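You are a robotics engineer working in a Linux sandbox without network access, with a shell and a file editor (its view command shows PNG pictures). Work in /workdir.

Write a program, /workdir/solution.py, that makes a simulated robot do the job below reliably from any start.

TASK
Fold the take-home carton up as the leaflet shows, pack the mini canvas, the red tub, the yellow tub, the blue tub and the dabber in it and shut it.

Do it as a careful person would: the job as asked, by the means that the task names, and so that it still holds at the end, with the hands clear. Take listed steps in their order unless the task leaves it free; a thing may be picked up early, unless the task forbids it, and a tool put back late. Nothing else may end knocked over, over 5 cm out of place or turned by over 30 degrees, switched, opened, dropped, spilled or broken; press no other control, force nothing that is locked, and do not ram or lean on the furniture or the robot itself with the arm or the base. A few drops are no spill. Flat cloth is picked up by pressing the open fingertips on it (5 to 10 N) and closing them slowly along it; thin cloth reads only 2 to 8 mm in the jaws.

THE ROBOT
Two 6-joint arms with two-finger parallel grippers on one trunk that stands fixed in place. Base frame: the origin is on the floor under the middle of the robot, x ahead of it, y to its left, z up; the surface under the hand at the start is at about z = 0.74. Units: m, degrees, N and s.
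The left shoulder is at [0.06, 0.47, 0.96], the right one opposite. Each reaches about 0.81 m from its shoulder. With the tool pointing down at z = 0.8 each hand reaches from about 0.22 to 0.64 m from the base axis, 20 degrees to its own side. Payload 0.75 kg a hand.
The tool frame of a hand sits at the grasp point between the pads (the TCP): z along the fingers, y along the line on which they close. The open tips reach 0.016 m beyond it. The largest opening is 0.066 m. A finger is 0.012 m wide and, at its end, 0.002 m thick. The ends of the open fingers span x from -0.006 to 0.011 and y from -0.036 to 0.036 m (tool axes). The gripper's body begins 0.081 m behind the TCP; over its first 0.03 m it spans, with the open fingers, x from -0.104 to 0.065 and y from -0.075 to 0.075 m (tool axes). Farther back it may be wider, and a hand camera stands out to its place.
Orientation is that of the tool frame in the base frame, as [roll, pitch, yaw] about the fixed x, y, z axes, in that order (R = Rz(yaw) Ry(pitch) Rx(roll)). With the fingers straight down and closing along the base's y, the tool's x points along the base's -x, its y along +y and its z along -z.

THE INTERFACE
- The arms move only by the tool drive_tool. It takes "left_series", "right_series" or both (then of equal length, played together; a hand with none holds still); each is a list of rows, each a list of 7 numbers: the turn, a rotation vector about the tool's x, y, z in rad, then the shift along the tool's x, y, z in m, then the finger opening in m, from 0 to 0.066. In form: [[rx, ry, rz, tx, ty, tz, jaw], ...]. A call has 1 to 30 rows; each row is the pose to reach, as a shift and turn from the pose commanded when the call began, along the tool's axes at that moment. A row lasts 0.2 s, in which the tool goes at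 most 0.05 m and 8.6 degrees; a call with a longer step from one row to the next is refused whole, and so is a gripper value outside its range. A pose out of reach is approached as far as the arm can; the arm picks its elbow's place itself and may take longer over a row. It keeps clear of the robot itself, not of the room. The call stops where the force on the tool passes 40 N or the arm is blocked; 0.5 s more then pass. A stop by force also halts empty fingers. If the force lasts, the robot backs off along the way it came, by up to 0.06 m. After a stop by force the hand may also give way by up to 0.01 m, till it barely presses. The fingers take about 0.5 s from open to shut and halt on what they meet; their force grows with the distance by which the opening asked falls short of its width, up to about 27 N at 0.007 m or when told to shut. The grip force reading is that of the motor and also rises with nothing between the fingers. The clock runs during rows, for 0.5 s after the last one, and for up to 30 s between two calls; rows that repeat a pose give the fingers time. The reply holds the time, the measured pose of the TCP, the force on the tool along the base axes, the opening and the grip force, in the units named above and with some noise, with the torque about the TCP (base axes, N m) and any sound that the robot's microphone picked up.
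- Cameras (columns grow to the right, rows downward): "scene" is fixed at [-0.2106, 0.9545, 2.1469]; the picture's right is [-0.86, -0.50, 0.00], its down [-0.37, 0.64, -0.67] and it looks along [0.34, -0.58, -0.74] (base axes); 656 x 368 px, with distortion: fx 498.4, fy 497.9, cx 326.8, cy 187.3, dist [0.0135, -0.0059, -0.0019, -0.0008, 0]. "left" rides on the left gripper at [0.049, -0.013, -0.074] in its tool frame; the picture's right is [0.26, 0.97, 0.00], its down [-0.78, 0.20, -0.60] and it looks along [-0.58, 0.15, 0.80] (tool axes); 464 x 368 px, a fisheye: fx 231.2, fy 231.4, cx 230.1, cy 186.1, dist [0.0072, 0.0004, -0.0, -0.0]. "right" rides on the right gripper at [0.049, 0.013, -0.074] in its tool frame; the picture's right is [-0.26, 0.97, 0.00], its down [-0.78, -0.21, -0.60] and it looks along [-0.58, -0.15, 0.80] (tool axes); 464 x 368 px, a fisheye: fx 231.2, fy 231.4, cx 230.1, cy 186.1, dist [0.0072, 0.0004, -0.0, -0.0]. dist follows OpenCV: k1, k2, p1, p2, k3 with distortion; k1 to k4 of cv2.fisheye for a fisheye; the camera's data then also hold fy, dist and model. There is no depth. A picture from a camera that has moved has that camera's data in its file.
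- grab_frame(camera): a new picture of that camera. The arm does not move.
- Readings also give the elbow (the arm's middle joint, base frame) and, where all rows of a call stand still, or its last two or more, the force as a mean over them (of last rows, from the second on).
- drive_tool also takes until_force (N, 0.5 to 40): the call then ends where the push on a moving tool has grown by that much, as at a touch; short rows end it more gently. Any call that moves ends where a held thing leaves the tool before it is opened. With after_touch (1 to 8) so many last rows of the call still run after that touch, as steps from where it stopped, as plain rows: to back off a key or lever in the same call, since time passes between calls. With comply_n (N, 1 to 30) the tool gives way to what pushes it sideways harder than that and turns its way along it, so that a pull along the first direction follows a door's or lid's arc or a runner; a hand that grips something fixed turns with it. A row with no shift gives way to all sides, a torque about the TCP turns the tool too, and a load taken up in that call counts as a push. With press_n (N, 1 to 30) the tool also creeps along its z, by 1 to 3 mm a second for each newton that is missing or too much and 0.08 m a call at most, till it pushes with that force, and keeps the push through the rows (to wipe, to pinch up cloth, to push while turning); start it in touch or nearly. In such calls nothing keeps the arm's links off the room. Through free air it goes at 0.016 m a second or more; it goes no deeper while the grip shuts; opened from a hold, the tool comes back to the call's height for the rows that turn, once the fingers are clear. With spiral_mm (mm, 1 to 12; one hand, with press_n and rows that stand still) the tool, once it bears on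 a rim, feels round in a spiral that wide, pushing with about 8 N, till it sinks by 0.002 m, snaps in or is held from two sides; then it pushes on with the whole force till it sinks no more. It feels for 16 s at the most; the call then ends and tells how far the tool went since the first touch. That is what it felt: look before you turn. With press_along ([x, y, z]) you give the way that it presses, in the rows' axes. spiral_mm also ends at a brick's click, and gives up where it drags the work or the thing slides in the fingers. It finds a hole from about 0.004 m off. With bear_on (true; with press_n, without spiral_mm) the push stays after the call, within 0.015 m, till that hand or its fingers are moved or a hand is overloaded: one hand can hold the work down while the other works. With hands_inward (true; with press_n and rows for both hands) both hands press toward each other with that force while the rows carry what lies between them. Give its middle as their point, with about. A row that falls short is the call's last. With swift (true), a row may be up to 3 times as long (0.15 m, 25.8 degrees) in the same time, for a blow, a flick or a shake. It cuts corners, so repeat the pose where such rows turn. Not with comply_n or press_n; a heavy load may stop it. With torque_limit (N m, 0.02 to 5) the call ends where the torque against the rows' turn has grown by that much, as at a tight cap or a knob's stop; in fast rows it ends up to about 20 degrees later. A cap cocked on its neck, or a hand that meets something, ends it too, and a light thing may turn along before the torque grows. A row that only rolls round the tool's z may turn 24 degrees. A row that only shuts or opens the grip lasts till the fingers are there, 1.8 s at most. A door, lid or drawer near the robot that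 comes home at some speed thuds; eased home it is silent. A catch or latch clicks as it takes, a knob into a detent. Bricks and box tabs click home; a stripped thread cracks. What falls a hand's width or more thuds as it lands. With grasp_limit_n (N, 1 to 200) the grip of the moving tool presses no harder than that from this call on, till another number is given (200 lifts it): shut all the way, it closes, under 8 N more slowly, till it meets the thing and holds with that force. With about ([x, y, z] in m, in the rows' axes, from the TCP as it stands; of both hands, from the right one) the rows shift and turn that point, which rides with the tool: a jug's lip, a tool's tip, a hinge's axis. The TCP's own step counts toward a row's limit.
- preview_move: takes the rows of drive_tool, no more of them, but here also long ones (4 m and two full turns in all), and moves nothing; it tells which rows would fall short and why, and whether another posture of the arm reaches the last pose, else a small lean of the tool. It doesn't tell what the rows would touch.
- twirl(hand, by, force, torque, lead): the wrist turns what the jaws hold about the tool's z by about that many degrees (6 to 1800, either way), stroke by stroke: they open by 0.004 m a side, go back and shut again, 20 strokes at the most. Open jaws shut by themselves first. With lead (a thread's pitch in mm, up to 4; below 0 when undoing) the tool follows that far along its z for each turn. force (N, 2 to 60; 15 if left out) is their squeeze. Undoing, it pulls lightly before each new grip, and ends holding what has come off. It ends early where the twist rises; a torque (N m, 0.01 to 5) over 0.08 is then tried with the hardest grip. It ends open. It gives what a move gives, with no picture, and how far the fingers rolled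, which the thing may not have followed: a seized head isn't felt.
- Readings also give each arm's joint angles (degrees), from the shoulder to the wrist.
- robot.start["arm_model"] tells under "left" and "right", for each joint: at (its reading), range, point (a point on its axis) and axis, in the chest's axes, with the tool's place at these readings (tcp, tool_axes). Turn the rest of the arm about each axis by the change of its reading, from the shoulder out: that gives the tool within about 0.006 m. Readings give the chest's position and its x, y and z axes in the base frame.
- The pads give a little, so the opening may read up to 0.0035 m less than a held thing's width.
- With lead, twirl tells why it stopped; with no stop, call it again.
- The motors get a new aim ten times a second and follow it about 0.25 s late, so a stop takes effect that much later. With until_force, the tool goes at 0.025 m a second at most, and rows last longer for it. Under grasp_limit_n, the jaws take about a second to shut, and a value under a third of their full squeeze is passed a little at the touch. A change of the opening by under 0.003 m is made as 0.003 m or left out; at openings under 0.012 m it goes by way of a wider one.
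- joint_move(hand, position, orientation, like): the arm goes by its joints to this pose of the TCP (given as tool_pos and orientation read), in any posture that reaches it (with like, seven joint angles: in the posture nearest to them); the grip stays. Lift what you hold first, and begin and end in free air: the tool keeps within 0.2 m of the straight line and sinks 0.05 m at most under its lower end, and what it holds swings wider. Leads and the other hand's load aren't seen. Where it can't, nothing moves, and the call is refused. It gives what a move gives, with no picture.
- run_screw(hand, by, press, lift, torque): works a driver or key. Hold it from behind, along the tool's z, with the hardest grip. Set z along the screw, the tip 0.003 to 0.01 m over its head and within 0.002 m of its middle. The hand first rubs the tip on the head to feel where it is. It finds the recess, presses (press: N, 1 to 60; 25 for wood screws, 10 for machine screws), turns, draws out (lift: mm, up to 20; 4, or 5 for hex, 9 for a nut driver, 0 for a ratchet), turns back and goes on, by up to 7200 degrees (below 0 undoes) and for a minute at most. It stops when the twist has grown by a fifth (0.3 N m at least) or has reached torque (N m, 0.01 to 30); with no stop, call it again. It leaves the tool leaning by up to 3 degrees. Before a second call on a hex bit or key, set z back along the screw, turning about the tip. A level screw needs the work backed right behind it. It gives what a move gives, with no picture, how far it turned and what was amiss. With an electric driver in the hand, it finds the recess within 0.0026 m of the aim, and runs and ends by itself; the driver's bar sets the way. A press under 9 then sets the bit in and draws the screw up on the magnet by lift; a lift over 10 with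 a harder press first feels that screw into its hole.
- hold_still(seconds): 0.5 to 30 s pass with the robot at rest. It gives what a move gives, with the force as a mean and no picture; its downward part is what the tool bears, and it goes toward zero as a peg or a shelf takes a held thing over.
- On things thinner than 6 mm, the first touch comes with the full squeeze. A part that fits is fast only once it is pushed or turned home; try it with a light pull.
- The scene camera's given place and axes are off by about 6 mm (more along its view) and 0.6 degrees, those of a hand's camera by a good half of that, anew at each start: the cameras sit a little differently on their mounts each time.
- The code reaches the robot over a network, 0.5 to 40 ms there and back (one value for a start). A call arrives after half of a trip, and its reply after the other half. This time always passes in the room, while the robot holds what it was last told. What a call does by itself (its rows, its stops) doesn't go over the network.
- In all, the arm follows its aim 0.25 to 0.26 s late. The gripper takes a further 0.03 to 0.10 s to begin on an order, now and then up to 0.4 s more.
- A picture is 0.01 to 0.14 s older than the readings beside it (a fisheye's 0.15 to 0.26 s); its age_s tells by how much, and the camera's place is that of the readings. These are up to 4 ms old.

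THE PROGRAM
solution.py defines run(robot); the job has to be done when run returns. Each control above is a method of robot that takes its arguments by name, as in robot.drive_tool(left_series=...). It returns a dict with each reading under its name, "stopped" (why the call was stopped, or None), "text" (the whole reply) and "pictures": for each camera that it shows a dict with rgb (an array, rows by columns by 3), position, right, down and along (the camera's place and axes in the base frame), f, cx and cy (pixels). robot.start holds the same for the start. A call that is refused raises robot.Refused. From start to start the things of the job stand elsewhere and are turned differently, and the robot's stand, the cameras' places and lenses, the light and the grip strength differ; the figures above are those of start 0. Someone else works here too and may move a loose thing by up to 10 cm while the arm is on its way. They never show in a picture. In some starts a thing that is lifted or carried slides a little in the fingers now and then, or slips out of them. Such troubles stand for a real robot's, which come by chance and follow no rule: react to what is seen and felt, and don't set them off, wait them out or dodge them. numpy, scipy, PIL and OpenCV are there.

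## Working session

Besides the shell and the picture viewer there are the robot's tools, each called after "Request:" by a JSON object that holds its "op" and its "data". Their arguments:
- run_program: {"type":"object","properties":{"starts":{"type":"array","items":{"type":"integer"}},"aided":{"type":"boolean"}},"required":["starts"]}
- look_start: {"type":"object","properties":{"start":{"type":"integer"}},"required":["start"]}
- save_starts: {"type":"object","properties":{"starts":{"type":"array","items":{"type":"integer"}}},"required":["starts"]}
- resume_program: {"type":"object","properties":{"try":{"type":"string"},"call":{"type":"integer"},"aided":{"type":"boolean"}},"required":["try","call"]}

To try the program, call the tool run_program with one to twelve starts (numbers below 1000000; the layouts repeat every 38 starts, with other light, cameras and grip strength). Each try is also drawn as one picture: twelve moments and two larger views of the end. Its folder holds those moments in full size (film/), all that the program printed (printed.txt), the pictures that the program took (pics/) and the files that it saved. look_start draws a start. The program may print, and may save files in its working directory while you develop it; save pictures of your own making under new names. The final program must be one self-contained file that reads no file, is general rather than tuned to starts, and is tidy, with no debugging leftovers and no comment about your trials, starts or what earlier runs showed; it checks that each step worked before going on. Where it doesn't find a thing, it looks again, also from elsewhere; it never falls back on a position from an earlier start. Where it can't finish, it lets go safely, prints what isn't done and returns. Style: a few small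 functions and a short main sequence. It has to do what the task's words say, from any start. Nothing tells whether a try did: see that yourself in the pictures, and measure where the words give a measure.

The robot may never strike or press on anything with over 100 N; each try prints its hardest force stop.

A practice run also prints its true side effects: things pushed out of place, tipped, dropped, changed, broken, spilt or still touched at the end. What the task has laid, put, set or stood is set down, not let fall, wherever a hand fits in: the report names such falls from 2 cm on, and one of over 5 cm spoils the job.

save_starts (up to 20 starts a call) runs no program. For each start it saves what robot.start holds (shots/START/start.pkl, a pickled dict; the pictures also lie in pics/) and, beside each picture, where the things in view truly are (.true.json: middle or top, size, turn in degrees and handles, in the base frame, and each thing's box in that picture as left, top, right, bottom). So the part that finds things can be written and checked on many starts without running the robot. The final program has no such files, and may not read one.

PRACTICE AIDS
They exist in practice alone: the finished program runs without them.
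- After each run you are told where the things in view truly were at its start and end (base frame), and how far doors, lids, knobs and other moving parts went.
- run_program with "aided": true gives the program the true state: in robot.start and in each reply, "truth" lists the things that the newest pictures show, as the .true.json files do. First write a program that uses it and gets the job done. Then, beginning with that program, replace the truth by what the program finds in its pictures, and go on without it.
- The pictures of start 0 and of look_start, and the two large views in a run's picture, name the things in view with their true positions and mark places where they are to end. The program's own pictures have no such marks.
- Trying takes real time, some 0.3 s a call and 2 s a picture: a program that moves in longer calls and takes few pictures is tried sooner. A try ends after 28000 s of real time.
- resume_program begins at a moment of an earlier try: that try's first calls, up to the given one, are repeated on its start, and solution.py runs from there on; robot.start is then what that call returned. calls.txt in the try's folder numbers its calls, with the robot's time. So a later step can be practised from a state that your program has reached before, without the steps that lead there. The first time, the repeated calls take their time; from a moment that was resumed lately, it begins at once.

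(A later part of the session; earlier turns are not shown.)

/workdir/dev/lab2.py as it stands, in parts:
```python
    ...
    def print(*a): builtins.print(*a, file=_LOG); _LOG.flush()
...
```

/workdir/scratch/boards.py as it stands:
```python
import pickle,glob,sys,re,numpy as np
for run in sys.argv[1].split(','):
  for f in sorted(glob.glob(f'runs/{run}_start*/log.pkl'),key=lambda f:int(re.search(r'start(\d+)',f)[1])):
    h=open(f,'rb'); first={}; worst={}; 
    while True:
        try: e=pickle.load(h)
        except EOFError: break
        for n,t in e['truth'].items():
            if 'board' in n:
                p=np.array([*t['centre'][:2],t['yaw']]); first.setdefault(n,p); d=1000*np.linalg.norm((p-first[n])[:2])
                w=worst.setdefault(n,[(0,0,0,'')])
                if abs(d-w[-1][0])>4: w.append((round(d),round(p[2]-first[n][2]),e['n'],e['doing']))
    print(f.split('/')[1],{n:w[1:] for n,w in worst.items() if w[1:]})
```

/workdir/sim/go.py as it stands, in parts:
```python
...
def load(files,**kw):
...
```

```bash
cd /workdir && cat src/07_rig.py src/08_plan.py
```

```text
# ---------------------------------------------------------------- Moving the soft arms
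# A row is a true pose of the tool, a finger opening and the force with which the hand is to push there.

STIFFNESS = np.radians([58, 175, 150, 60, 37, 10])
FRICTION = np.array([0.2, 0.85, 0.5, 0.6, 0.35, 0.75])
SAG = np.array([0, -0.25, 0.1, 0, 0, 0])
DEAD_WEIGHT = 5.
STAND = np.array([0.177, 0.836])  # x and z of the front top edge of the robot's own stand
PARK = {hand: pose(downward(Y), [0.33, 0, 0.93] + 0.33 * OUTWARD[hand]) for hand in HANDS}


def strained(hand, T, push):
    """The pose that has to be commanded for a push at T."""
    q = solve(hand, T)
    return chain(hand, q + push @ jacobian(hand, q)[3:] / STIFFNESS)[0]


class Arm:
    """One arm's readings and commands."""

    def __init__(self, hand, reply):
        self.hand, self.jaw, self.load, self.adrift = hand, OPEN, None, False
        self.take(reply)
        self.restart()

    def take(self, reply):
        turn, place, joints, force, self.gap, self.grip = (
            reply[f'{self.hand}_{key}'] for key in ('orientation', 'tool_pos', 'joint angles', 'wrist_force', 'finger_gap', 'grasp_force'))
        self.read = pose(Rotation.from_euler('xyz', turn, degrees=True).as_matrix(), place)
        self.q, self.force = np.delete(joints, 2) * SENSE[self.hand], np.array(force)

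    def restart(self):
        self.command, self.goal, self.aimed, self.push = self.read, self.read, self.q, STILL
        self.slack, self.trim = np.zeros(6), np.zeros(6)

    def opening(self):
        return self.jaw if self.load else OPEN

    def catch_up(self, share=1., most=2):
        """Adds to the next commands what the arm has fallen short by."""
        J = jacobian(self.hand, self.q) * np.repeat([0.1, 1], 3)[:, None]
        miss = np.r_[0.1 * turn_between(self.read, self.goal), (self.goal - self.read)[:3, 3]]
        short = np.degrees(np.linalg.solve(J.T @ J + 1e-4 * np.eye(6), J.T @ miss))
        self.trim, self.aimed = self.trim + np.clip(share * short, -most, most), self.aimed - short

    def order(self, T, push):
        """The pose to command so that the arm comes to T, in spite of its friction, while it pushes with this force."""
        q = np.clip(self.aimed + (solve(self.hand, T) - self.aimed + 180) % 360 - 180, *JOINT_RANGE)
        self.slack = np.clip(self.slack + (q - self.aimed) / 0.3, -1, 1)
        self.aimed, self.goal, self.push = q, T, push
        give = self.slack * FRICTION + SAG + self.trim + push @ jacobian(self.hand, q)[3:] / STIFFNESS
        return chain(self.hand, np.clip(q + give, *JOINT_RANGE))[0]


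def way_points(starts, goals):
    """Even steps from one set of poses to another, turning as the joints would."""
    ends = {hand: (starts[hand], T, solve(hand, starts[hand]), solve(hand, T)) for hand, T in goals.items()}
    size = max(max(abs(q1 - q0).max() / 18, norm((B - A)[:3, 3]) / 0.07, norm(turn_between(A, B)) / 0.3) for A, B, q0, q1 in ends.values())
    return [{hand: pose(chain(hand, q0 + (q1 - q0) * t)[0][:3, :3], (A + (B - A) * t)[:3, 3]) for hand, (A, B, q0, q1) in ends.items()}
            for t in np.linspace(0, 1, int(size + 1.95))[1:]]


def self_room(centres, radii, beside):
    """The least distance in mm from some spheres to the robot's stand and to the spheres of the other arm."""
    gaps = [(norm(centres[:, None] - others) - sizes).min(1) - 0.015 for others, sizes in beside]
    return 1000 * (np.min([norm(np.clip(centres[:, [0, 2]] - STAND, 0, None)), *gaps], 0) - radii).min()


class Rig:
    """The robot, and what is known of the things in front of it."""

    def __init__(self, robot):
        self.robot, self.belief = robot, Belief()
        self.arm = {hand: Arm(hand, robot.start) for hand in HANDS}
        self.camera = {hand: Camera(robot.start['pictures'][hand], arm.read, arm.gap) for hand, arm in self.arm.items()}
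        self.near_edge, self.far_edge, self.boards, self.things, self.inside = 0., 0.615, [], {}, {}
        self.clicks, self.locked, self.outcomes = 0, {}, []
        self.doing, self.tried, self.bars = None, collections.Counter(), {}

    def tool(self, hand): return self.belief.true_tool(hand, self.arm[hand].read, self.arm[hand].q)
    def wanted(self, hand): return self.belief.true_tool(hand, self.arm[hand].goal, self.arm[hand].aimed)
    def as_read(self, hand, T): return self.belief.true_tool(hand, T, solve(hand, T), -1)
    def angle(self, *names): return sum(self.belief.angles()[name] for name in names)
    def wait(self, seconds): self.take(self.robot.hold_still(seconds=seconds))

    def take(self, reply):
        """Notes a reply. The tabs' clicks tell that the tray is locked; an arm's play changes as it moves."""
        self.clicks += sum(line.count('click') for line in reply['text'].split('\n') if 'heard' in line)
        if self.clicks >= len(SLOTS):
            self.locked = TRAY
        for hand, arm in self.arm.items():
            before = arm.q
            arm.take(reply)
            self.belief.stir(hand, min(0.5, abs(arm.q - before).max() / 40))

    def views(self, hands):
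        time.sleep(0.25)
        return [View(self.robot.grab_frame(camera=hand)['pictures'][hand]['rgb'], self.camera[hand], self.arm[hand]) for hand in hands]

    def adopt(self, views, beliefs):
        """Takes over the one of these beliefs that fits the views best, if it fits at all."""
        likeliest = max(beliefs, key=lambda belief: belief.seeing(views).score) if len(beliefs) > 1 else beliefs[0]
        best = likeliest.seeing(views, with_care=True)
        self.told(views, beliefs, best) #dev
        if best.share > 0.5:
            self.belief = best
        for view in views:
            view.eye = self.belief.eye(view)
        return self.belief is best

    def check(self, *hands, guesses=({},), shift=0.002):
        """Looks at the carton, which may have been pushed by about shift, and will only go on if it is recognised."""
        views = self.views(hands)
        for doubt in (shift, 0.01 + shift):
            self.adopt(views, [self.belief.jostled(doubt).guessing(guess) for guess in guesses])
            if self.belief.views is views and self.belief.share > 0.65:
                break
        if self.belief.views is not views:
            raise Upset('the carton does not look as expected')

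    def room(self, hand, T, panels=(), beside=()):
        """The least distance in mm from an arm to the table, the leaflet, these panels, the boards, the robot's stand and the other arm."""
        centres, radii = balls(hand, T)
        x, y, z = centres.T
        gaps = [z - TABLE_Z, np.maximum(self.far_edge + 0.36 * (z - TABLE_Z) - x, abs(y) - 0.22)]
        for frame, bounds in zip(panels, HULLS):
            p = apply(inv(frame), centres)
            gaps.append(np.hypot(np.clip(beyond(bounds, p), 0, None), p[:, 2]))
        return min(1000 * (np.min(gaps, 0) - radii).min(), self.off_boards(centres, radii), self_room(centres, radii, beside))

    def off_boards(self, points, radii=0.):
        """The least distance in mm from these points or spheres to the boards and what lies on them."""
        gaps = [np.maximum(beyond(BOARD_HULL, apply(inv(board), points)), points[:, 2] - TABLE_Z - 0.026) - radii for board in self.boards]
        return 1000 * np.min(gaps, initial=1)

    def send(self, rows, **options):
        """Plays rows of commanded pose and opening, split so that no step and no call is too long."""
        even, limit = {hand: [] for hand in rows}, 3 if options.get('swift') else 1
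        for step in zip(*(zip([(self.arm[hand].command,)] + series, series) for hand, series in rows.items())):
            count = int(max(max(norm((b[0] - a[0])[:3, 3]) / 0.049, norm(turn_between(a[0], b[0])) / 0.148) for a, b in step) / limit) + 1
            for hand, (a, b) in zip(rows, step):
                even[hand] += [(between(a[0], b[0], (i + 1) / count), b[1]) for i in range(count)]
        while even[hand]:
            done = self.play({hand: series[:30] for hand, series in even.items()}, options)
            rest = {hand: series[done:] for hand, series in even.items()}
            if done < min(30, len(even[hand])):
                return self.send(rest, **options)
            even = rest

    def play(self, rows, options):
        """Makes one call and returns how many rows it took. Card that slips from the fingers ends a call, but is no upset."""
        call = {}
        for hand, series in rows.items():
            arm = self.arm[hand]
            local = [(inv(arm.command) @ T, float(np.clip(jaw, 0, OPEN))) for T, jaw in series]
            call[hand + '_series'] = [[*Rotation.from_matrix(T[:3, :3]).as_rotvec().tolist(), *T[:3, 3].tolist(), jaw] for T, jaw in local]
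        try:
            reply = self.robot.drive_tool(**call, **options)
        except self.robot.Refused as refusal:
            raise Upset(refusal) from None
        self.take(reply)
        slipped, cut_short = re.search(r'row (\d+).*left the tool', reply['stopped'] or ''), reply['stopped'] or 'out of reach' in reply['text']
        for arm in self.arm.values():
            arm.adrift |= bool(cut_short)
        for hand, series in rows.items():
            arm = self.arm[hand]
            arm.command, arm.jaw = arm.read if slipped else series[-1][0], series[-1][1]
        if slipped and not any(arm.load for arm in self.arm.values()):
            return int(slipped[1]) - 1
        if cut_short:
            for hand in rows:
                self.arm[hand].restart()
            raise Upset(reply['stopped'] or 'a pose was out of reach')
        return len(series)

    def drive(self, plans, step=0.03, turn=7., jaws_first=False, **options):
        """Takes each hand through its rows, all together and in even steps. In a row without a pose the hand stays."""
        rows, knots = {hand: [] for hand in plans}, []
        jaws_first = jaws_first and any(abs(plan[0][1] - self.arm[hand].jaw) > 0.008 for hand, plan in plans.items())
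        for hand, plan in plans.items():
            arm = self.arm[hand]
            rows[hand] += [(arm.command, plan[0][1])] * bool(jaws_first)
            line = [(arm.goal, plan[0][1] if jaws_first else arm.jaw, arm.push)]
            line += [(arm.goal if T is None else self.as_read(hand, T), jaw, push) for T, jaw, push in plan]
            knots.append(zip(line, line[1:]))
        for ends in zip(*knots):
            count = int(max(max(norm((b[0] - a[0])[:3, 3]) / step, np.degrees(norm(turn_between(a[0], b[0]))) / turn) for a, b in ends)) + 1
            for (hand, (a, b)), t in itertools.product(zip(plans, ends), np.arange(1, count + 1) / count):
                rows[hand].append((self.arm[hand].order(between(a[0], b[0], t), a[2] + (b[2] - a[2]) * t), a[1] + (b[1] - a[1]) * t))
        self.send(rows, **options)

    def enter(self, rows, within=0.002):
        """Brings hands exactly to these rows, which lie in free air."""
        grip = {} if any(self.arm[hand].load for hand in rows) else dict(grasp_limit_n=200)
        self.drive({hand: [row] for hand, row in rows.items()}, jaws_first=True, **grip)
        off = [hand for hand, row in rows.items() if norm(apply(row[0], TIP) - apply(self.tool(hand), TIP)) > within
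               or norm(turn_between(self.tool(hand), row[0])) > 15 * within]
        for hand in off:
            self.arm[hand].catch_up()
        if off:
            self.drive({hand: [rows[hand]] for hand in off})

    def above(self, T, height):
        """A pose raised by at least height in mm, and so far that open fingers clear the card even if the arm sags."""
        card = self.belief.points()
        lacking = [card[norm(card[:, :2] - tip[:2]) < 0.04, 2].max(initial=0) + 0.03 - tip[2] for tip in fingertips(T, OPEN)]
        return raised(T, max(height, 1000 * max(lacking)))

    def travel(self, goals):
        """Up, across and down through free air, as high and as wide of the other hand as it takes. A hand without a goal parks."""
        goals, starts = {**PARK, **goals}, {hand: self.wanted(hand) for hand in HANDS}
        card, panels = self.belief.points(), self.belief.frames()

        def aloft(hand, T, higher, wider):
            line = np.linspace(apply(starts[hand], TIP), apply(goals[hand], TIP), 12)
            ceiling = card[norm(card[:, None, :2] - line[:, :2]).min(1) < 0.07, 2].max(initial=0.795) + 0.035 + higher
            return shifted(T, Z * max(0, ceiling - apply(T, TIP)[2]) + wider * OUTWARD[hand])

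        routes = []
        for detour in ((0, 0), (0, 0.04), (0.04, 0), (0.04, 0.04), (0.04, 0.09), (0.09, 0.09)):
            up, over = ({hand: aloft(hand, T, *detour) for hand, T in poses.items()} for poses in (starts, goals))
            across = way_points(up, over)
            play = min((self.room(hand, at[hand], panels, [balls(other(hand), at[other(hand)])]) for at in across[:-1] for hand in HANDS), default=99)
            routes.append((play, way_points(starts, up) + across + way_points(over, goals) if len(across) > 1 else way_points(starts, goals)))
            if play > 8:
                break
        route = max(routes, key=lambda option: option[0])[1] or [goals]
        for arm in self.arm.values():
            arm.trim = np.zeros(6)
        self.drive({hand: [(at[hand], arm.opening(), STILL) for at in route] for hand, arm in self.arm.items()}, 0.1, 22, swift=True)
        self.fall_in()

    def withdraw(self, hands=HANDS):
        """Lifts hands straight off the work and opens them."""
        plans = {}
        for hand in hands:
            arm, T = self.arm[hand], self.wanted(hand)
            clear = self.above(T, 0)
            top = raised(clear, max(0, 1000 * (TABLE_Z + 0.1 - apply(clear, TIP)[2])))
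            if (top - T)[2, 3] > 0.004 or arm.jaw < arm.opening():
                arm.trim = np.zeros(6)
                plans[hand] = [(between(T, clear, 0.15), arm.jaw, STILL), (clear, arm.jaw, STILL), (top, arm.opening(), STILL)]
        if plans:
            self.drive(plans, 0.045)

    def retreat(self):
        """Lets go of the card and lifts one hand after the other after an upset."""
        for aside in (0, 0.04, 0.04, 0.04):
            try:
                for hand in sorted(HANDS, key=lambda hand: -apply(self.tool(hand), TIP)[2]):
                    arm, T = self.arm[hand], self.tool(hand)
                    jaw = arm.jaw if arm.load or arm.gap < 0.0015 else max(arm.jaw, arm.gap + 0.016)
                    top = shifted(raised(T, max(15, 1000 * (0.87 - T[2, 3]))), aside * (X * (T[0, 3] < 0.34) + 0.4 * OUTWARD[hand]))
                    arm.trim = np.zeros(6)
                    self.drive({hand: [(at, jaw, STILL) for at in (T, T, raised(T, 15), top)]})
                break
            except Upset:
                continue
        self.fall_in()

    def fall_in(self):
        """Rows count from the pose last commanded, which a call that was cut short leaves in doubt. A move by the joints sets it anew,
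        but without allowing for the arm's weight."""
        for hand in [hand for hand, arm in self.arm.items() if arm.adrift]:
            arm, q = self.arm[hand], np.clip(solve(hand, self.arm[hand].read), *JOINT_RANGE)
            T = chain(hand, q)[0]
            turn, like = Rotation.from_matrix(T[:3, :3]).as_euler('xyz', degrees=True), np.insert(q * SENSE[hand], 2, 0)
            try:
                self.take(self.robot.joint_move(hand=hand, position=T[:3, 3].tolist(), orientation=turn.tolist(), like=like.tolist()))
            except self.robot.Refused:
                print('REFUSED joint_move', hand) #dev
                continue
            arm.restart()
            arm.command, arm.adrift = strained(hand, T, -DEAD_WEIGHT * Z), False


# ---------------------------------------------------------------- Choosing how the hands stand

LEANS = (-30, -18, -8, 8, 18, 30)
FRAIL = ('fearR', 'fearL', 'bearR', 'bearL', 'wingR', 'wingL')


class Stance:
    """A hand astride a crease. Places are in mm: x outward from the crease, y along it, z up from the parent panel.
    The hand leans along the crease and tilts across it; side says which finger is the outer one."""

    def __init__(self, rig, hand, name, along, lean, tilt, side):
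        self.rig, self.hand, self.name, self.along, self.lean, self.tilt, self.side = rig, hand, name, along, lean, tilt, side
        self.key, self.frame, self.score = (rig.doing, hand, name, lean, side), None, -np.inf

    def locate(self, panels):
        parent, point, axis, _ = PANELS[self.name]
        out = np.cross(Z, axis)
        self.frame = panels[NAMES.index(parent)] @ pose(np.column_stack([out, -axis, Z]), point + abs(axis) * self.along / 1000 + Z * CARD / 2)

    def look(self, **doubts):
        self.rig.check(self.hand, **doubts)
        self.locate(self.rig.belief.frames())

    def enter(self, row):
        self.rig.enter({self.hand: row})

    def axes(self, tilt=0.):
        return rot(Y, -self.tilt - tilt) @ rot(X, self.lean) @ downward(self.side * X)

    def row(self, finger, x, z, gap, tilt=0., push=STILL, y=0., jaw=None):
        """Puts the inner (-1) or outer (1) fingertip, or their middle (0), at a place; tilt leans the wrist inward."""
        R = self.axes(tilt)
        corner = TIP + [-0.0049 * np.clip(R[2, 0] * 12, -1, 1), finger * self.side * gap / 2000, 0]
        return self.frame @ pose(R, np.array([x, y, z]) / 1000 - R @ corner), max(0, gap if jaw is None else jaw) / 1000, self.frame[:3, :3] @ push

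    def bulge(self, finger, toward, depth):
        """How far the finger's last stretch stands out from its tip in a direction."""
        R = self.axes()
        foot = 3.7 - 4.9 * np.clip(R[2, 0] * 12, -1, 1)
        corners = [(x - foot, finger * self.side * y, -d) for d in (0, depth) for x in (-1.2 - .346 * d, 8.6 + .209 * d) for y in (.092 * d, 2.2 + .406 * d)]
        return (corners @ R.T @ toward).max()


def some(rows):
    return [rows[k] for k in sorted({round(k) for k in np.linspace(0, len(rows) - 1, 6)})]


def ease(hand, rows):
    """A score for how far these rows keep the arm from its limits; it is good above 4 and doubtful below 0."""
    play = comfort(hand, [row[0] for row in rows])
    return min(15, play, 4 * play - 9)


def finger_room(rig, T, gap, card):
    """The least distance in mm from the fingers to the boards, the robot's stand and some points of the card."""
    tips, shanks = fingertips(T, gap), fingertips(shifted(T, -0.07 * T[:3, 2]), gap + 0.04)
    stand = self_room(np.vstack([tips, shanks]), np.array([0.006, 0.006, 0.03, 0.03]), ())
    return min(rig.off_boards(tips) - 6, stand, 1000 * norm(card[:, None] - apply(T, [-0.025 * Z, -0.045 * Z])).min(initial=1) - 15)


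def choose(rig, hand, name, path, alongs, tilts=(0,), leans=LEANS, cost=0.12, beside=(), later=None, clear_of=()):
    """The stance in which a path leaves the arm the most play, beside the other hand's rows and with the fingers clear of some panels.
    Early places and tilts, small leans and untried stances are preferred."""
    panels, hurdles = rig.belief.frames(), rig.belief.guessing(later or {}).frames()
    card = rig.belief.points()[np.isin(EDGE_PANEL, [NAMES.index(panel) for panel in clear_of])]
    commanded = [balls(other(hand), strained(other(hand), *row[::2])) for row in beside]
    beside, best, bar = [balls(other(hand), row[0]) for row in beside], None, -np.inf
    for along, tilt, lean, side in itertools.product(alongs, tilts, sorted(leans, key=abs), (1, -1)):
        stance = Stance(rig, hand, name, along, lean, tilt, side)
        price, stale = cost * abs(lean) + min(2, 20 * cost) * tilts.index(tilt) + abs(along - alongs[0]) / 20, 2 * min(2, rig.tried[stance.key])
        if 15 - price - stale < bar:
            continue
        stance.locate(panels)
        rows = path(stance)
        price += abs(solve(hand, rows[0][0]) - rig.arm[hand].q).max() / 100
        stance.score = ease(hand, rows) - price
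        for row in some(rows):
            if stance.score - stale > bar:
                room = min(rig.room(hand, row[0], hurdles, beside), finger_room(rig, *row[:2], card), self_room(*balls(hand, strained(hand, *row[::2])), commanded) + 8)
                stance.score = min(stance.score, room / 2 - price)
        if stance.score - stale > bar:
            best, bar = stance, stance.score - stale
    return best


def approach(rig, places):
    """Brings the open hands over the first rows of their stances, by so many mm, and checks the carton from there."""
    rig.tried.update(stance.key for stance in places)
    print(' stances', *[f'{s.name} {s.hand[0]} along {s.along:.0f} lean {s.lean} tilt {s.tilt} side {s.side} score {s.score:.1f};' for s in places]) #dev
    rig.travel({stance.hand: rig.above(row[0], height) for stance, (row, height) in places.items()})
    rig.check(*(stance.hand for stance in places))
    for stance in places:
        stance.locate(rig.belief.frames())


def bear(rig, hand, reading):
    """Presses down where a hand stands till the arm's force reading is about that."""
    arm = rig.arm[hand]
    for _ in range(4):
        force = max(2, norm(arm.push))
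        more = np.clip(0.6 * (reading - norm(arm.force)), -3, min(7, 22 - force))
        if abs(more) < 1.5:
            break
        rig.drive({hand: [(None, arm.jaw, -(force + more) * Z)]})


def brace(row, force):
    """The holding hand's push against the working hand's row."""
    return -force * Z - 0.7 * row[2] * [1, 1, 0]


class Team:
    """One hand works at a crease while the shut fingertips of the other hold the carton down on the table.
    hold gives a crease, places along it and a distance inside it for that hand."""

    def __init__(self, rig, hand, name, path, alongs, hold, hold_tilts=(0, 15, -15, 30, -30, 42, -42), later=None, **ranges):
        self.rig, self.hand, self.arm, self.force, self.reading = rig, hand, rig.arm[hand], 0., 0.
        self.inside = hold[2] if callable(hold[2]) else lambda stance: hold[2]

        def worker(beside): return choose(rig, hand, name, path, alongs, beside=beside, later=later, **ranges)

        def holder(rows, beside):
            push = brace(max(rows, key=lambda row: norm(row[2][:2])), 10)
            def spot(stance): return [(*stance.row(1, -self.inside(stance), 0, 0)[:2], push)]
            stance = choose(rig, other(hand), hold[0], spot, hold[1], hold_tilts, (-42, -30, -15, 0, 15, 30, 42), 0.03, beside, later, FRAIL)
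            return stance, spot(stance)

        def worse(pair): return min(stance.score for stance in pair)

        alone, pairs = path(worker(())), []
        for beside in (some(alone), ()):
            if not pairs or worse(pairs[0]) < 4:
                first = worker(holder(alone, beside)[1])
                second, spot = holder(path(first), some(path(first)))
                pairs.append((first if first.score > 5 else worker(spot), second))
        self.worker, self.holder = max(pairs, key=worse)
        self.score = min(self.worker.score, self.holder.score, 500 * (apply(self.held()[0], TIP)[0] - rig.near_edge - 0.006))

    def held(self, height=0., force=0.):
        return self.holder.row(1, -self.inside(self.holder), height, 0, push=-force * Z)

    def begin(self, row, height=40, reading=25):
        """Brings the working hand over its first row, presses the carton down and looks where that has left it."""
        rig, hand = self.rig, self.holder.hand
        approach(rig, {self.worker: (row, height), self.holder: (self.held(), 65)})
        landing = [self.held(height) for height in (35, 15, 9, 5, 2)] + [self.held(0, force) for force in (1, 2.5, 4)]
        rig.drive({hand: landing}, jaws_first=True, grasp_limit_n=200)
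        if (rig.tool(hand) - self.held()[0])[2, 3] > 0.009:
            raise Upset('the holding hand has landed on an edge')
        bear(rig, hand, reading)
        self.force, self.reading = norm(rig.arm[hand].push), reading
        self.worker.look(shift=0.006)

    def miss(self):
        """How far the working hand is short of its aim, in mm: outward as the real part, upward as the imaginary one."""
        x, _, z = (apply(self.rig.wanted(self.hand), TIP) - apply(self.rig.tool(self.hand), TIP)) @ self.worker.frame[:3, :3]
        return 1000 * complex(x, z)

    def skew(self):
        """By how much a push has to lean along the crease to aim at the holding hand, so that it does not turn the carton."""
        x, y, _ = (apply(self.rig.tool(self.holder.hand), TIP) - apply(self.rig.tool(self.hand), TIP)) @ self.worker.frame[:3, :3]
        return y / abs(x)

    def shake_off(self):
        """Rocks the working hand and lifts it further, for as long as the card clings to its fingers."""
        for _ in range(4):
            if norm(self.arm.force) < 12 and abs(self.miss()) < 15:
                break
            T = self.rig.wanted(self.hand)
            rocked = [about(apply(T, TIP), self.worker.frame[:3, 0], angle) @ T for angle in (12, -12, 0)]
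            self.work([(at, self.arm.jaw, STILL) for at in (*rocked, raised(T, 15))], tag='SHAKE')

    def work(self, rows, every=99, tag='', **options):
        """Drives the working hand under load, so many rows at a time, and braces the carton against it."""
        for k in range(0, len(rows), every):
            if k and norm(self.arm.force) < 22:
                self.arm.catch_up(0.7, 3)
            part = rows[k:k + every]
            braced = [(None, 0, brace(row, self.force)) for row in part]
            self.rig.drive({self.hand: part, self.holder.hand: braced}, **options)
            if tag: self.rig.state(f'{tag} /{self.force:.0f}', self.hand, self.holder.hand) #dev
            self.force = min(25, self.force + np.clip(0.5 * (self.reading - 2 - norm(self.rig.arm[self.holder.hand].force)), 0, 3))
        self.arm.trim = np.zeros(6)
```

```bash
cd /workdir && python3 scratch/boards.py 057,058,063; cat runs/063_start66/printed.txt | head -40
```

```text
057_start76 {}
057_start78 {}
057_start79 {'tub board': [(6, -3, 487, 'lay')], 'canvas board': [(5, -1, 904, 'pick')]}
057_start80 {}
057_start81 {'tub board': [(9, 0, 317, 'crease_lip'), (21, -3, 449, 'carry')]}
057_start84 {}
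057_start88 {'tub board': [(11, 2, 585, 'pick')]}
057_start89 {}
057_start90 {'canvas board': [(7, 0, 576, 'pick')]}
057_start91 {}
057_start121 {'canvas board': [(11, 6, 274, 'crease_lip')]}
057_start124 {}
058_start20 {'canvas board': [(8, 0, 552, 'pick')]}
058_start21 {}
058_start22 {}
058_start23 {'canvas board': [(10, 5, 18, 'slide')]}
058_start24 {'canvas board': [(24, 2, 683, 'search')]}
058_start25 {'canvas board': [(4, 1, 284, 'crease_lip')]}
058_start26 {}
058_start27 {}
058_start28 {'canvas board': [(7, -3, 318, 'crease_lip')]}
058_start29 {}
058_start30 {}
058_start31 {'tub board': [(19, 0, 153, 'carry')]}
063_start59 {'canvas board': [(4, 1, 67, 'lay'), (13, 4, 134, 'fold_ear')]}
063_start61 {'canvas board': [(27, 13, 149, 'fold_ear')]}
063_start62 {'tub board': [(6, 0, 501, 'lift')]}
063_start63 {}
063_start64 {}
063_start66 {'canvas board': [(62, 8, 18, 'slide')]}
063_start114 {}
063_start115 {}
063_start117 {}
063_start119 {'canvas board': [(6, 1, 304, 'crease_lip')]}
063_start120 {}
063_start125 {'tub board': [(5, 0, 286, 'crease_lip')]}
```

View /workdir/runs/063_start66/film.png

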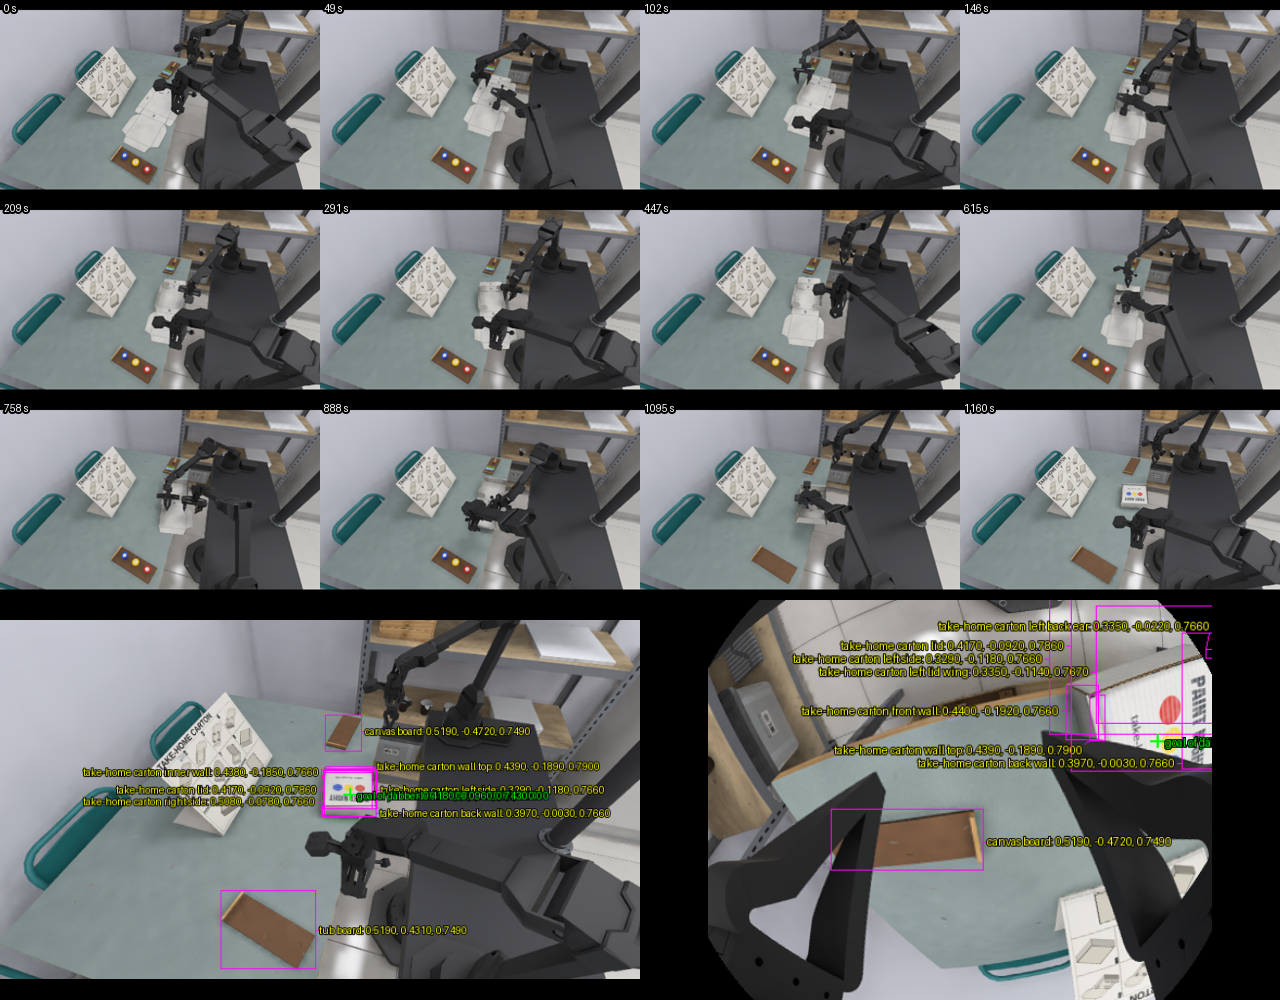

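```bash
cd /workdir && head -30 runs/063_start66/log.txt | cut -c1-420; python3 - <<'E'
import pickle
h=open('runs/063_start66/log.pkl','rb')
for i in range(5):
    e=pickle.load(h)
    print(e['n'],e['doing'],{n:(t['centre'],t['yaw']) for n,t in e['truth'].items() if n in('carton','canvas board','tub board','mini canvas','dabber')})
E
head -12 runs/058_start28/log.txt | cut -c1-420; sed -n 1,110p src/09_fold.py
```

```text
 see 6 lrlr 0.94 0.95x217 0.90x184 0.94x92 0.94x561 
 board 0.51 [0.532 0.426] 168 edge 0.366
 board 0.55 [ 0.492 -0.494] 72 edge 0.366
== mark 6 sideR
 here -87.9; (0,0,0) -40.6 (-1,0,0) -18.5 (-1,-1,0) -6.0 (0,-1,0) -39.1 (-1,-1,-1) 1.2 (-1,0,-1) -1.8 (0,-1,-1) -4.5 (0,0,-1) -9.0 (-1,-2,-1) 4.6
MOVE slide [ 0.436 -0.15 ] -5
 stances front r along 95 lean 15 tilt 0 side -1 score 13.1; back l along -104 lean 0 tilt 0 side 1 score 14.4;
 see 9 rl 0.93 0.87x82 0.93x254 
 see 18 lr 0.95 0.96x233 0.95x328 
  -> 18 t=30 [ 0.428 -0.147] -4
== mark 18 sideR
ACT sideR lift 4.4
 stances sideR r along -15 lean 0 tilt -7 side 1 score 5.8; sideR l along 0 lean -42 tilt 15 side -1 score 5.0;
 see 21 rl 0.86 0.79x161 0.86x391 
 see 26 r 0.83 0.83x154 
 see 29 r 0.84 0.84x128 
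 #33 edge /18 | r [108 -13  4] e[-1 2 2] F[9 -6 1] gap 64.5/9 | hold 30 | | [0.425, -0.147, 0.741] -3.0 0
 #34 up /18 | r [104 -14 19] e[-2 1 2] F[30 9 -4] gap 64.5/9 | hold 31 | sideR=18 | [0.424, -0.148, 0.741] -3.0 0
 #35 up 34 -0.7 0 /18 | r [99 -14 32] e[-2 1 2] F[26 8 2] gap 64.0/8 | hold 32 | sideR=35 | [0.424, -0.148, 0.741] -3.0 0
 #36 up 42 -1.3 0 /18 | r [96 -14 36] e[-1 1 0] F[24 8 4] gap 63.7/6 | hold 32 | sideR=41 | [0.424, -0.148, 0.741] -3.0 0
 see 40 r 0.80 0.80x102 
 #44 edge /18 | r [103 -12  4] e[-1 3 1] F[19 5 0] gap 64.0/7 | hold 31 | sideR=18 | [0.423, -0.148, 0.741] -3.0 0
 #45 up /18 | r [99 -12 13] e[-3 3 4] F[25 9 1] gap 63.7/6 | hold 34 | sideR=29 | [0.423, -0.148, 0.741] -3.0 0
 #46 up 41 -1.0 0 /18 | r [93 -12 23] e[-2 3 1] F[22 8 0] gap 63.2/5 | hold 31 | sideR=43 | [0.423, -0.148, 0.741] -4.0 0
 #47 up 58 -1.4 0 /18 | r [83 -12 31] e[-1 3 -1] F[18 9 -0] gap 62.6/3 | hold 28 | sideR=60 | [0.423, -0.148, 0.741] -4.0 0
 #48 up 75 -1.6 0 /18 | r [70 -12 36] e[-1 3 -2] F[16 9 -2] gap 62.4/2 | hold 30 | sideR=77 | [0.423, -0.148, 0.741] -4.0 0
 #49 up 92 -1.7 0 /18 | r [60 -12 37] e[-0 3 -3] F[17 11 -7] gap 62.6/3 | hold 31 | sideR=92 | [0.423, -0.148, 0.741] -4.0 0
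 #50 up 98 -1.8 0 /18 | r [57 -13 38] e[1 2 -2] F[16 9 -5] gap 62.6/3 | hold 31 | sideR=97 | [0.423, -0.148, 0.741] -4.0 0
 see 56 lr 0.84 0.88x297 0.84x460 
  -> 56 t=72 [ 0.428 -0.148] -4 sideR=53(52)
6 None {'tub board': ([0.519, 0.432, 0.749], -104.0), 'canvas board': ([0.522, -0.41, 0.749], -14.0), 'carton': ([0.491, -0.017, 0.741], -10.0), 'mini canvas': ([0.537, -0.352, 0.754], -14.0), 'dabber': ([0.504, -0.462, 0.754], 76.0)}
9 slide {'carton': ([0.491, -0.017, 0.741], -10.0), 'mini canvas': ([0.537, -0.352, 0.754], -14.0), 'dabber': ([0.504, -0.462, 0.754], 76.0)}
18 slide {'canvas board': ([0.52, -0.472, 0.749], -6.0), 'carton': ([0.424, -0.146, 0.742], -3.0), 'mini canvas': ([0.526, -0.412, 0.754], -6.0), 'dabber': ([0.509, -0.526, 0.754], 84.0)}
21 lift {'carton': ([0.424, -0.146, 0.742], -3.0), 'mini canvas': ([0.526, -0.412, 0.754], -6.0), 'dabber': ([0.509, -0.526, 0.754], 84.0)}
26 lift {'carton': ([0.425, -0.147, 0.741], -3.0), 'mini canvas': ([0.526, -0.412, 0.754], -6.0), 'dabber': ([0.509, -0.526, 0.754], 84.0)}
 see 6 lrlr 0.91 0.95x219 0.81x163 0.93x96 0.91x546 
 board 0.52 [0.532 0.426] 168 edge 0.366
 board 0.56 [ 0.52 -0.41] 78 edge 0.366
== mark 6 sideR
 here -89.8; (0,1,0) -53.7 (0,1,1) -77.5 (0,2,0) -65.1 (1,1,0) -74.3 (-1,1,0) -40.4 (-1,1,1) -56.9 (-1,2,0) -44.9 (-1,2,-1) -13.7 (0,2,-1) -39.9 (-1,2,-2) -0.6
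MOVE slide [ 0.436 -0.07 ] -15
 stances front r along 95 lean 0 tilt 0 side 1 score 9.9; back l along -104 lean 0 tilt 0 side 1 score 14.4;
 see 9 rl 0.91 0.86x198 0.91x376 
 see 18 lr 0.91 0.96x229 0.91x475 
  -> 18 t=35 [ 0.437 -0.067] -18
== mark 18 sideR
 here -0.4; (0,1,0) -55.2 (0,1,1) -79.0 (0,2,0) -66.6 (1,1,0) -75.8 (-1,1,0) -40.1 (-1,1,1) -58.4 (-1,2,0) -46.5 (-1,2,-1) -15.3 (0,2,-1) -41.5 (-1,2,-2) -1.6
# ---------------------------------------------------------------- Folding
# Each action first plans and yields its score; only if it is taken further does it move the arms. Before it touches the
# carton it tells the rig which crease angles it may leave behind.

CREASE_MOMENT = 170.
OVERBEND = dict(sideR=149, sideL=145, front=141, wingR=172, wingL=172, flap=114)


def moment(angle, rest):
    """What it takes, in N mm, to hold a crease at an angle."""
    return CREASE_MOMENT * np.clip((angle - rest) / (14 + max(rest, 0) / 1.5), 0, 1)


def span(name):
    return SPAN[name.rstrip('LR')]


def expect(rig, name, *angles, **others):
    rig.outcomes = [{name: angle, **others} for angle in angles]


def moved(move, row, push=STILL):
    return move @ row[0], row[1], move[:3, :3] @ row[2] + push


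def grip_row(st, radius, gap=0., clear=0.):
    """The fingers on both faces of a standing flap."""
    angle = st.rig.angle(st.name)
    p = (radius + clear) * way(angle)
    return st.row(0, p.real, p.imag - 1.4, gap, angle - 90)


def slide(rig, target):
    """Puts a fingertip into two opposite notches of the flat blank, and takes it over the table between them."""
    notches = {'left': ('back', -104, 54.5, 8.5, 17), 'right': ('front', 94.6, 57.7, 13, 9)}

    def row(st, out, height, force=0., tilt=0.):
        _, along, seat, dx, dy = notches[st.hand]
        k = st.along / along
        return st.row(0, seat + out * dx, height, 0, tilt, -force * np.array([0.84, 0.54 * k, 1]), k * out * dy)

    def stance(hand, k, beside=()):
        def path(st): return [moved(m, row(st, 0.5, 0)) for m in (np.eye(4), target @ inv(rig.belief.carton()))]
        st = choose(rig, hand, notches[hand][0], path, [k * notches[hand][1]], (0, -12, -24, -34), (-30, -15, 0, 15, 30), 0.08, beside)
        before, after = (apply(T, TIP)[0] - rig.near_edge for T, _, _ in path(st))
        st.score -= 30 * (before < 0.01 and after > max(-0.01, before))
        return st, path(st)

    pairs = [(right, stance('left', k, rows)[0]) for k in (1, -1) for right, rows in [stance('right', k)]]
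    both = max(pairs, key=lambda pair: min(st.score for st in pair))
    yield min(st.score for st in both) if max(rig.belief.angles().values()) < 25 else -np.inf
    approach(rig, {st: (row(st, 1, 0), 50) for st in both})
    rig.enter({st.hand: row(st, 1, 10) for st in both}, 0.003)
    rig.outcomes = [{}]
    rig.drive({st.hand: [row(st, 1, -2.8, 0.5), row(st, 0.5, -2.8, 1.5), row(st, 0, -2.8, 2)] for st in both})
    move = target @ inv(rig.belief.carton())
    drag = {hand: unit((move @ rig.wanted(hand) - rig.wanted(hand))[:3, 3]) for hand in HANDS}
    rig.drive({st.hand: [moved(move, row(st, 0, -2.8, 2), drag[st.hand])] for st in both}, 0.012, 2.5)
    rig.belief = rig.belief.placed(target)
    rocking_free = [(0.25, -1), (0.7, 4), (0.7, 8, 0, 14), (0.7, 8, 0, -8), (0.7, 12, 0, 10), (0.7, 16)]
    rig.drive({st.hand: [moved(move, row(st, *at)) for at in rocking_free] for st in both}, turn=5)


def carry(rig, target):
    """Takes the carton by a standing side and draws it over the table."""
    def path(st):
        move, held = target @ inv(rig.belief.carton()), grip_row(st, 26)
        over = [moved(raised(m, 3), held) for m in (np.eye(4), move)] + [moved(move, held)]
        return [grip_row(st, 26, 30)], [held] * 2, over, [moved(move, grip_row(st, 26, 30, clear)) for clear in (0, 40)]

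    st = max((choose(rig, hand, name, lambda st: sum(path(st), []), [along], cost=0.05) for name in ('sideL', 'sideR') if rig.angle(name) > 55
              for hand, along in (('right', 20), ('left', 45))), key=lambda st: st.score)
    yield st.score
    approach(rig, {st: (path(st)[0][0], 40)})
    first, grip, over, off = path(st)
    st.enter(first[0])
    rig.outcomes = [{}]
    rig.drive({st.hand: grip}, grasp_limit_n=16)
    rig.drive({st.hand: over}, 0.015, 3)
    rig.belief = rig.belief.placed(target)
    rig.drive({st.hand: off})


def free_edge(rig, name):
    """How far a flap's free edge is from its crease, and at what angle. The front wall's is that of its lip."""
    parts = ('front', 'top', 'inner') if name == 'front' else (name,)
    edge = sum(span(part) * way(rig.angle(*parts[:k + 1])) for k, part in enumerate(parts))
    return abs(edge), np.angle(edge, deg=True)


def edge_row(st, angle, overlap=0., inward=0., up=0., down=0., back=0., lift=0., lag=0., skew=0.):
    """The outer finger against a flap's cut edge, with the tip by overlap below it. inward and up push in the axes of the flap,
    which is short of its angle by lag."""
    edge = (free_edge(st.rig, st.name)[0] - 1.4j) * way(max(0, angle))
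    push = (-inward + 1j * up) * way(angle - lag) - 1j * down
    x = edge.real + back + overlap * np.tan(np.radians(max(-12, angle - 90)))
    return st.row(1, x, edge.imag - 1.4 - overlap + lift, 62, push=np.array([push.real, -skew * push.real, push.imag]))


def swing_up(team, name, top, strength):
    """Sets the fingertip against a flap's edge, as far under it as the table allows, and takes it up. The soft arm lags behind,
    so it lifts the harder the more it lags. Tells whether the edge has stayed on the finger."""
    st, (length, start) = team.worker, np.maximum(free_edge(team.rig, name), 0)
    height = length * sind(start)

    def at(angle, inward=1., up=0., **place):
        inward *= strength * np.interp(angle, [8, 25, 45, 70, 90], [10, 8, 5.5, 2, 0] if top > 45 else [11, 11, 10, 9, 9]) * (48 / length) ** 0.5
        return edge_row(st, angle, np.interp(angle, [48, 85], [min(13, height), 13]), inward, up + moment(angle, start) / length, skew=team.skew(), **place)

    st.enter(at(start, 0, back=5, lift=4))
```

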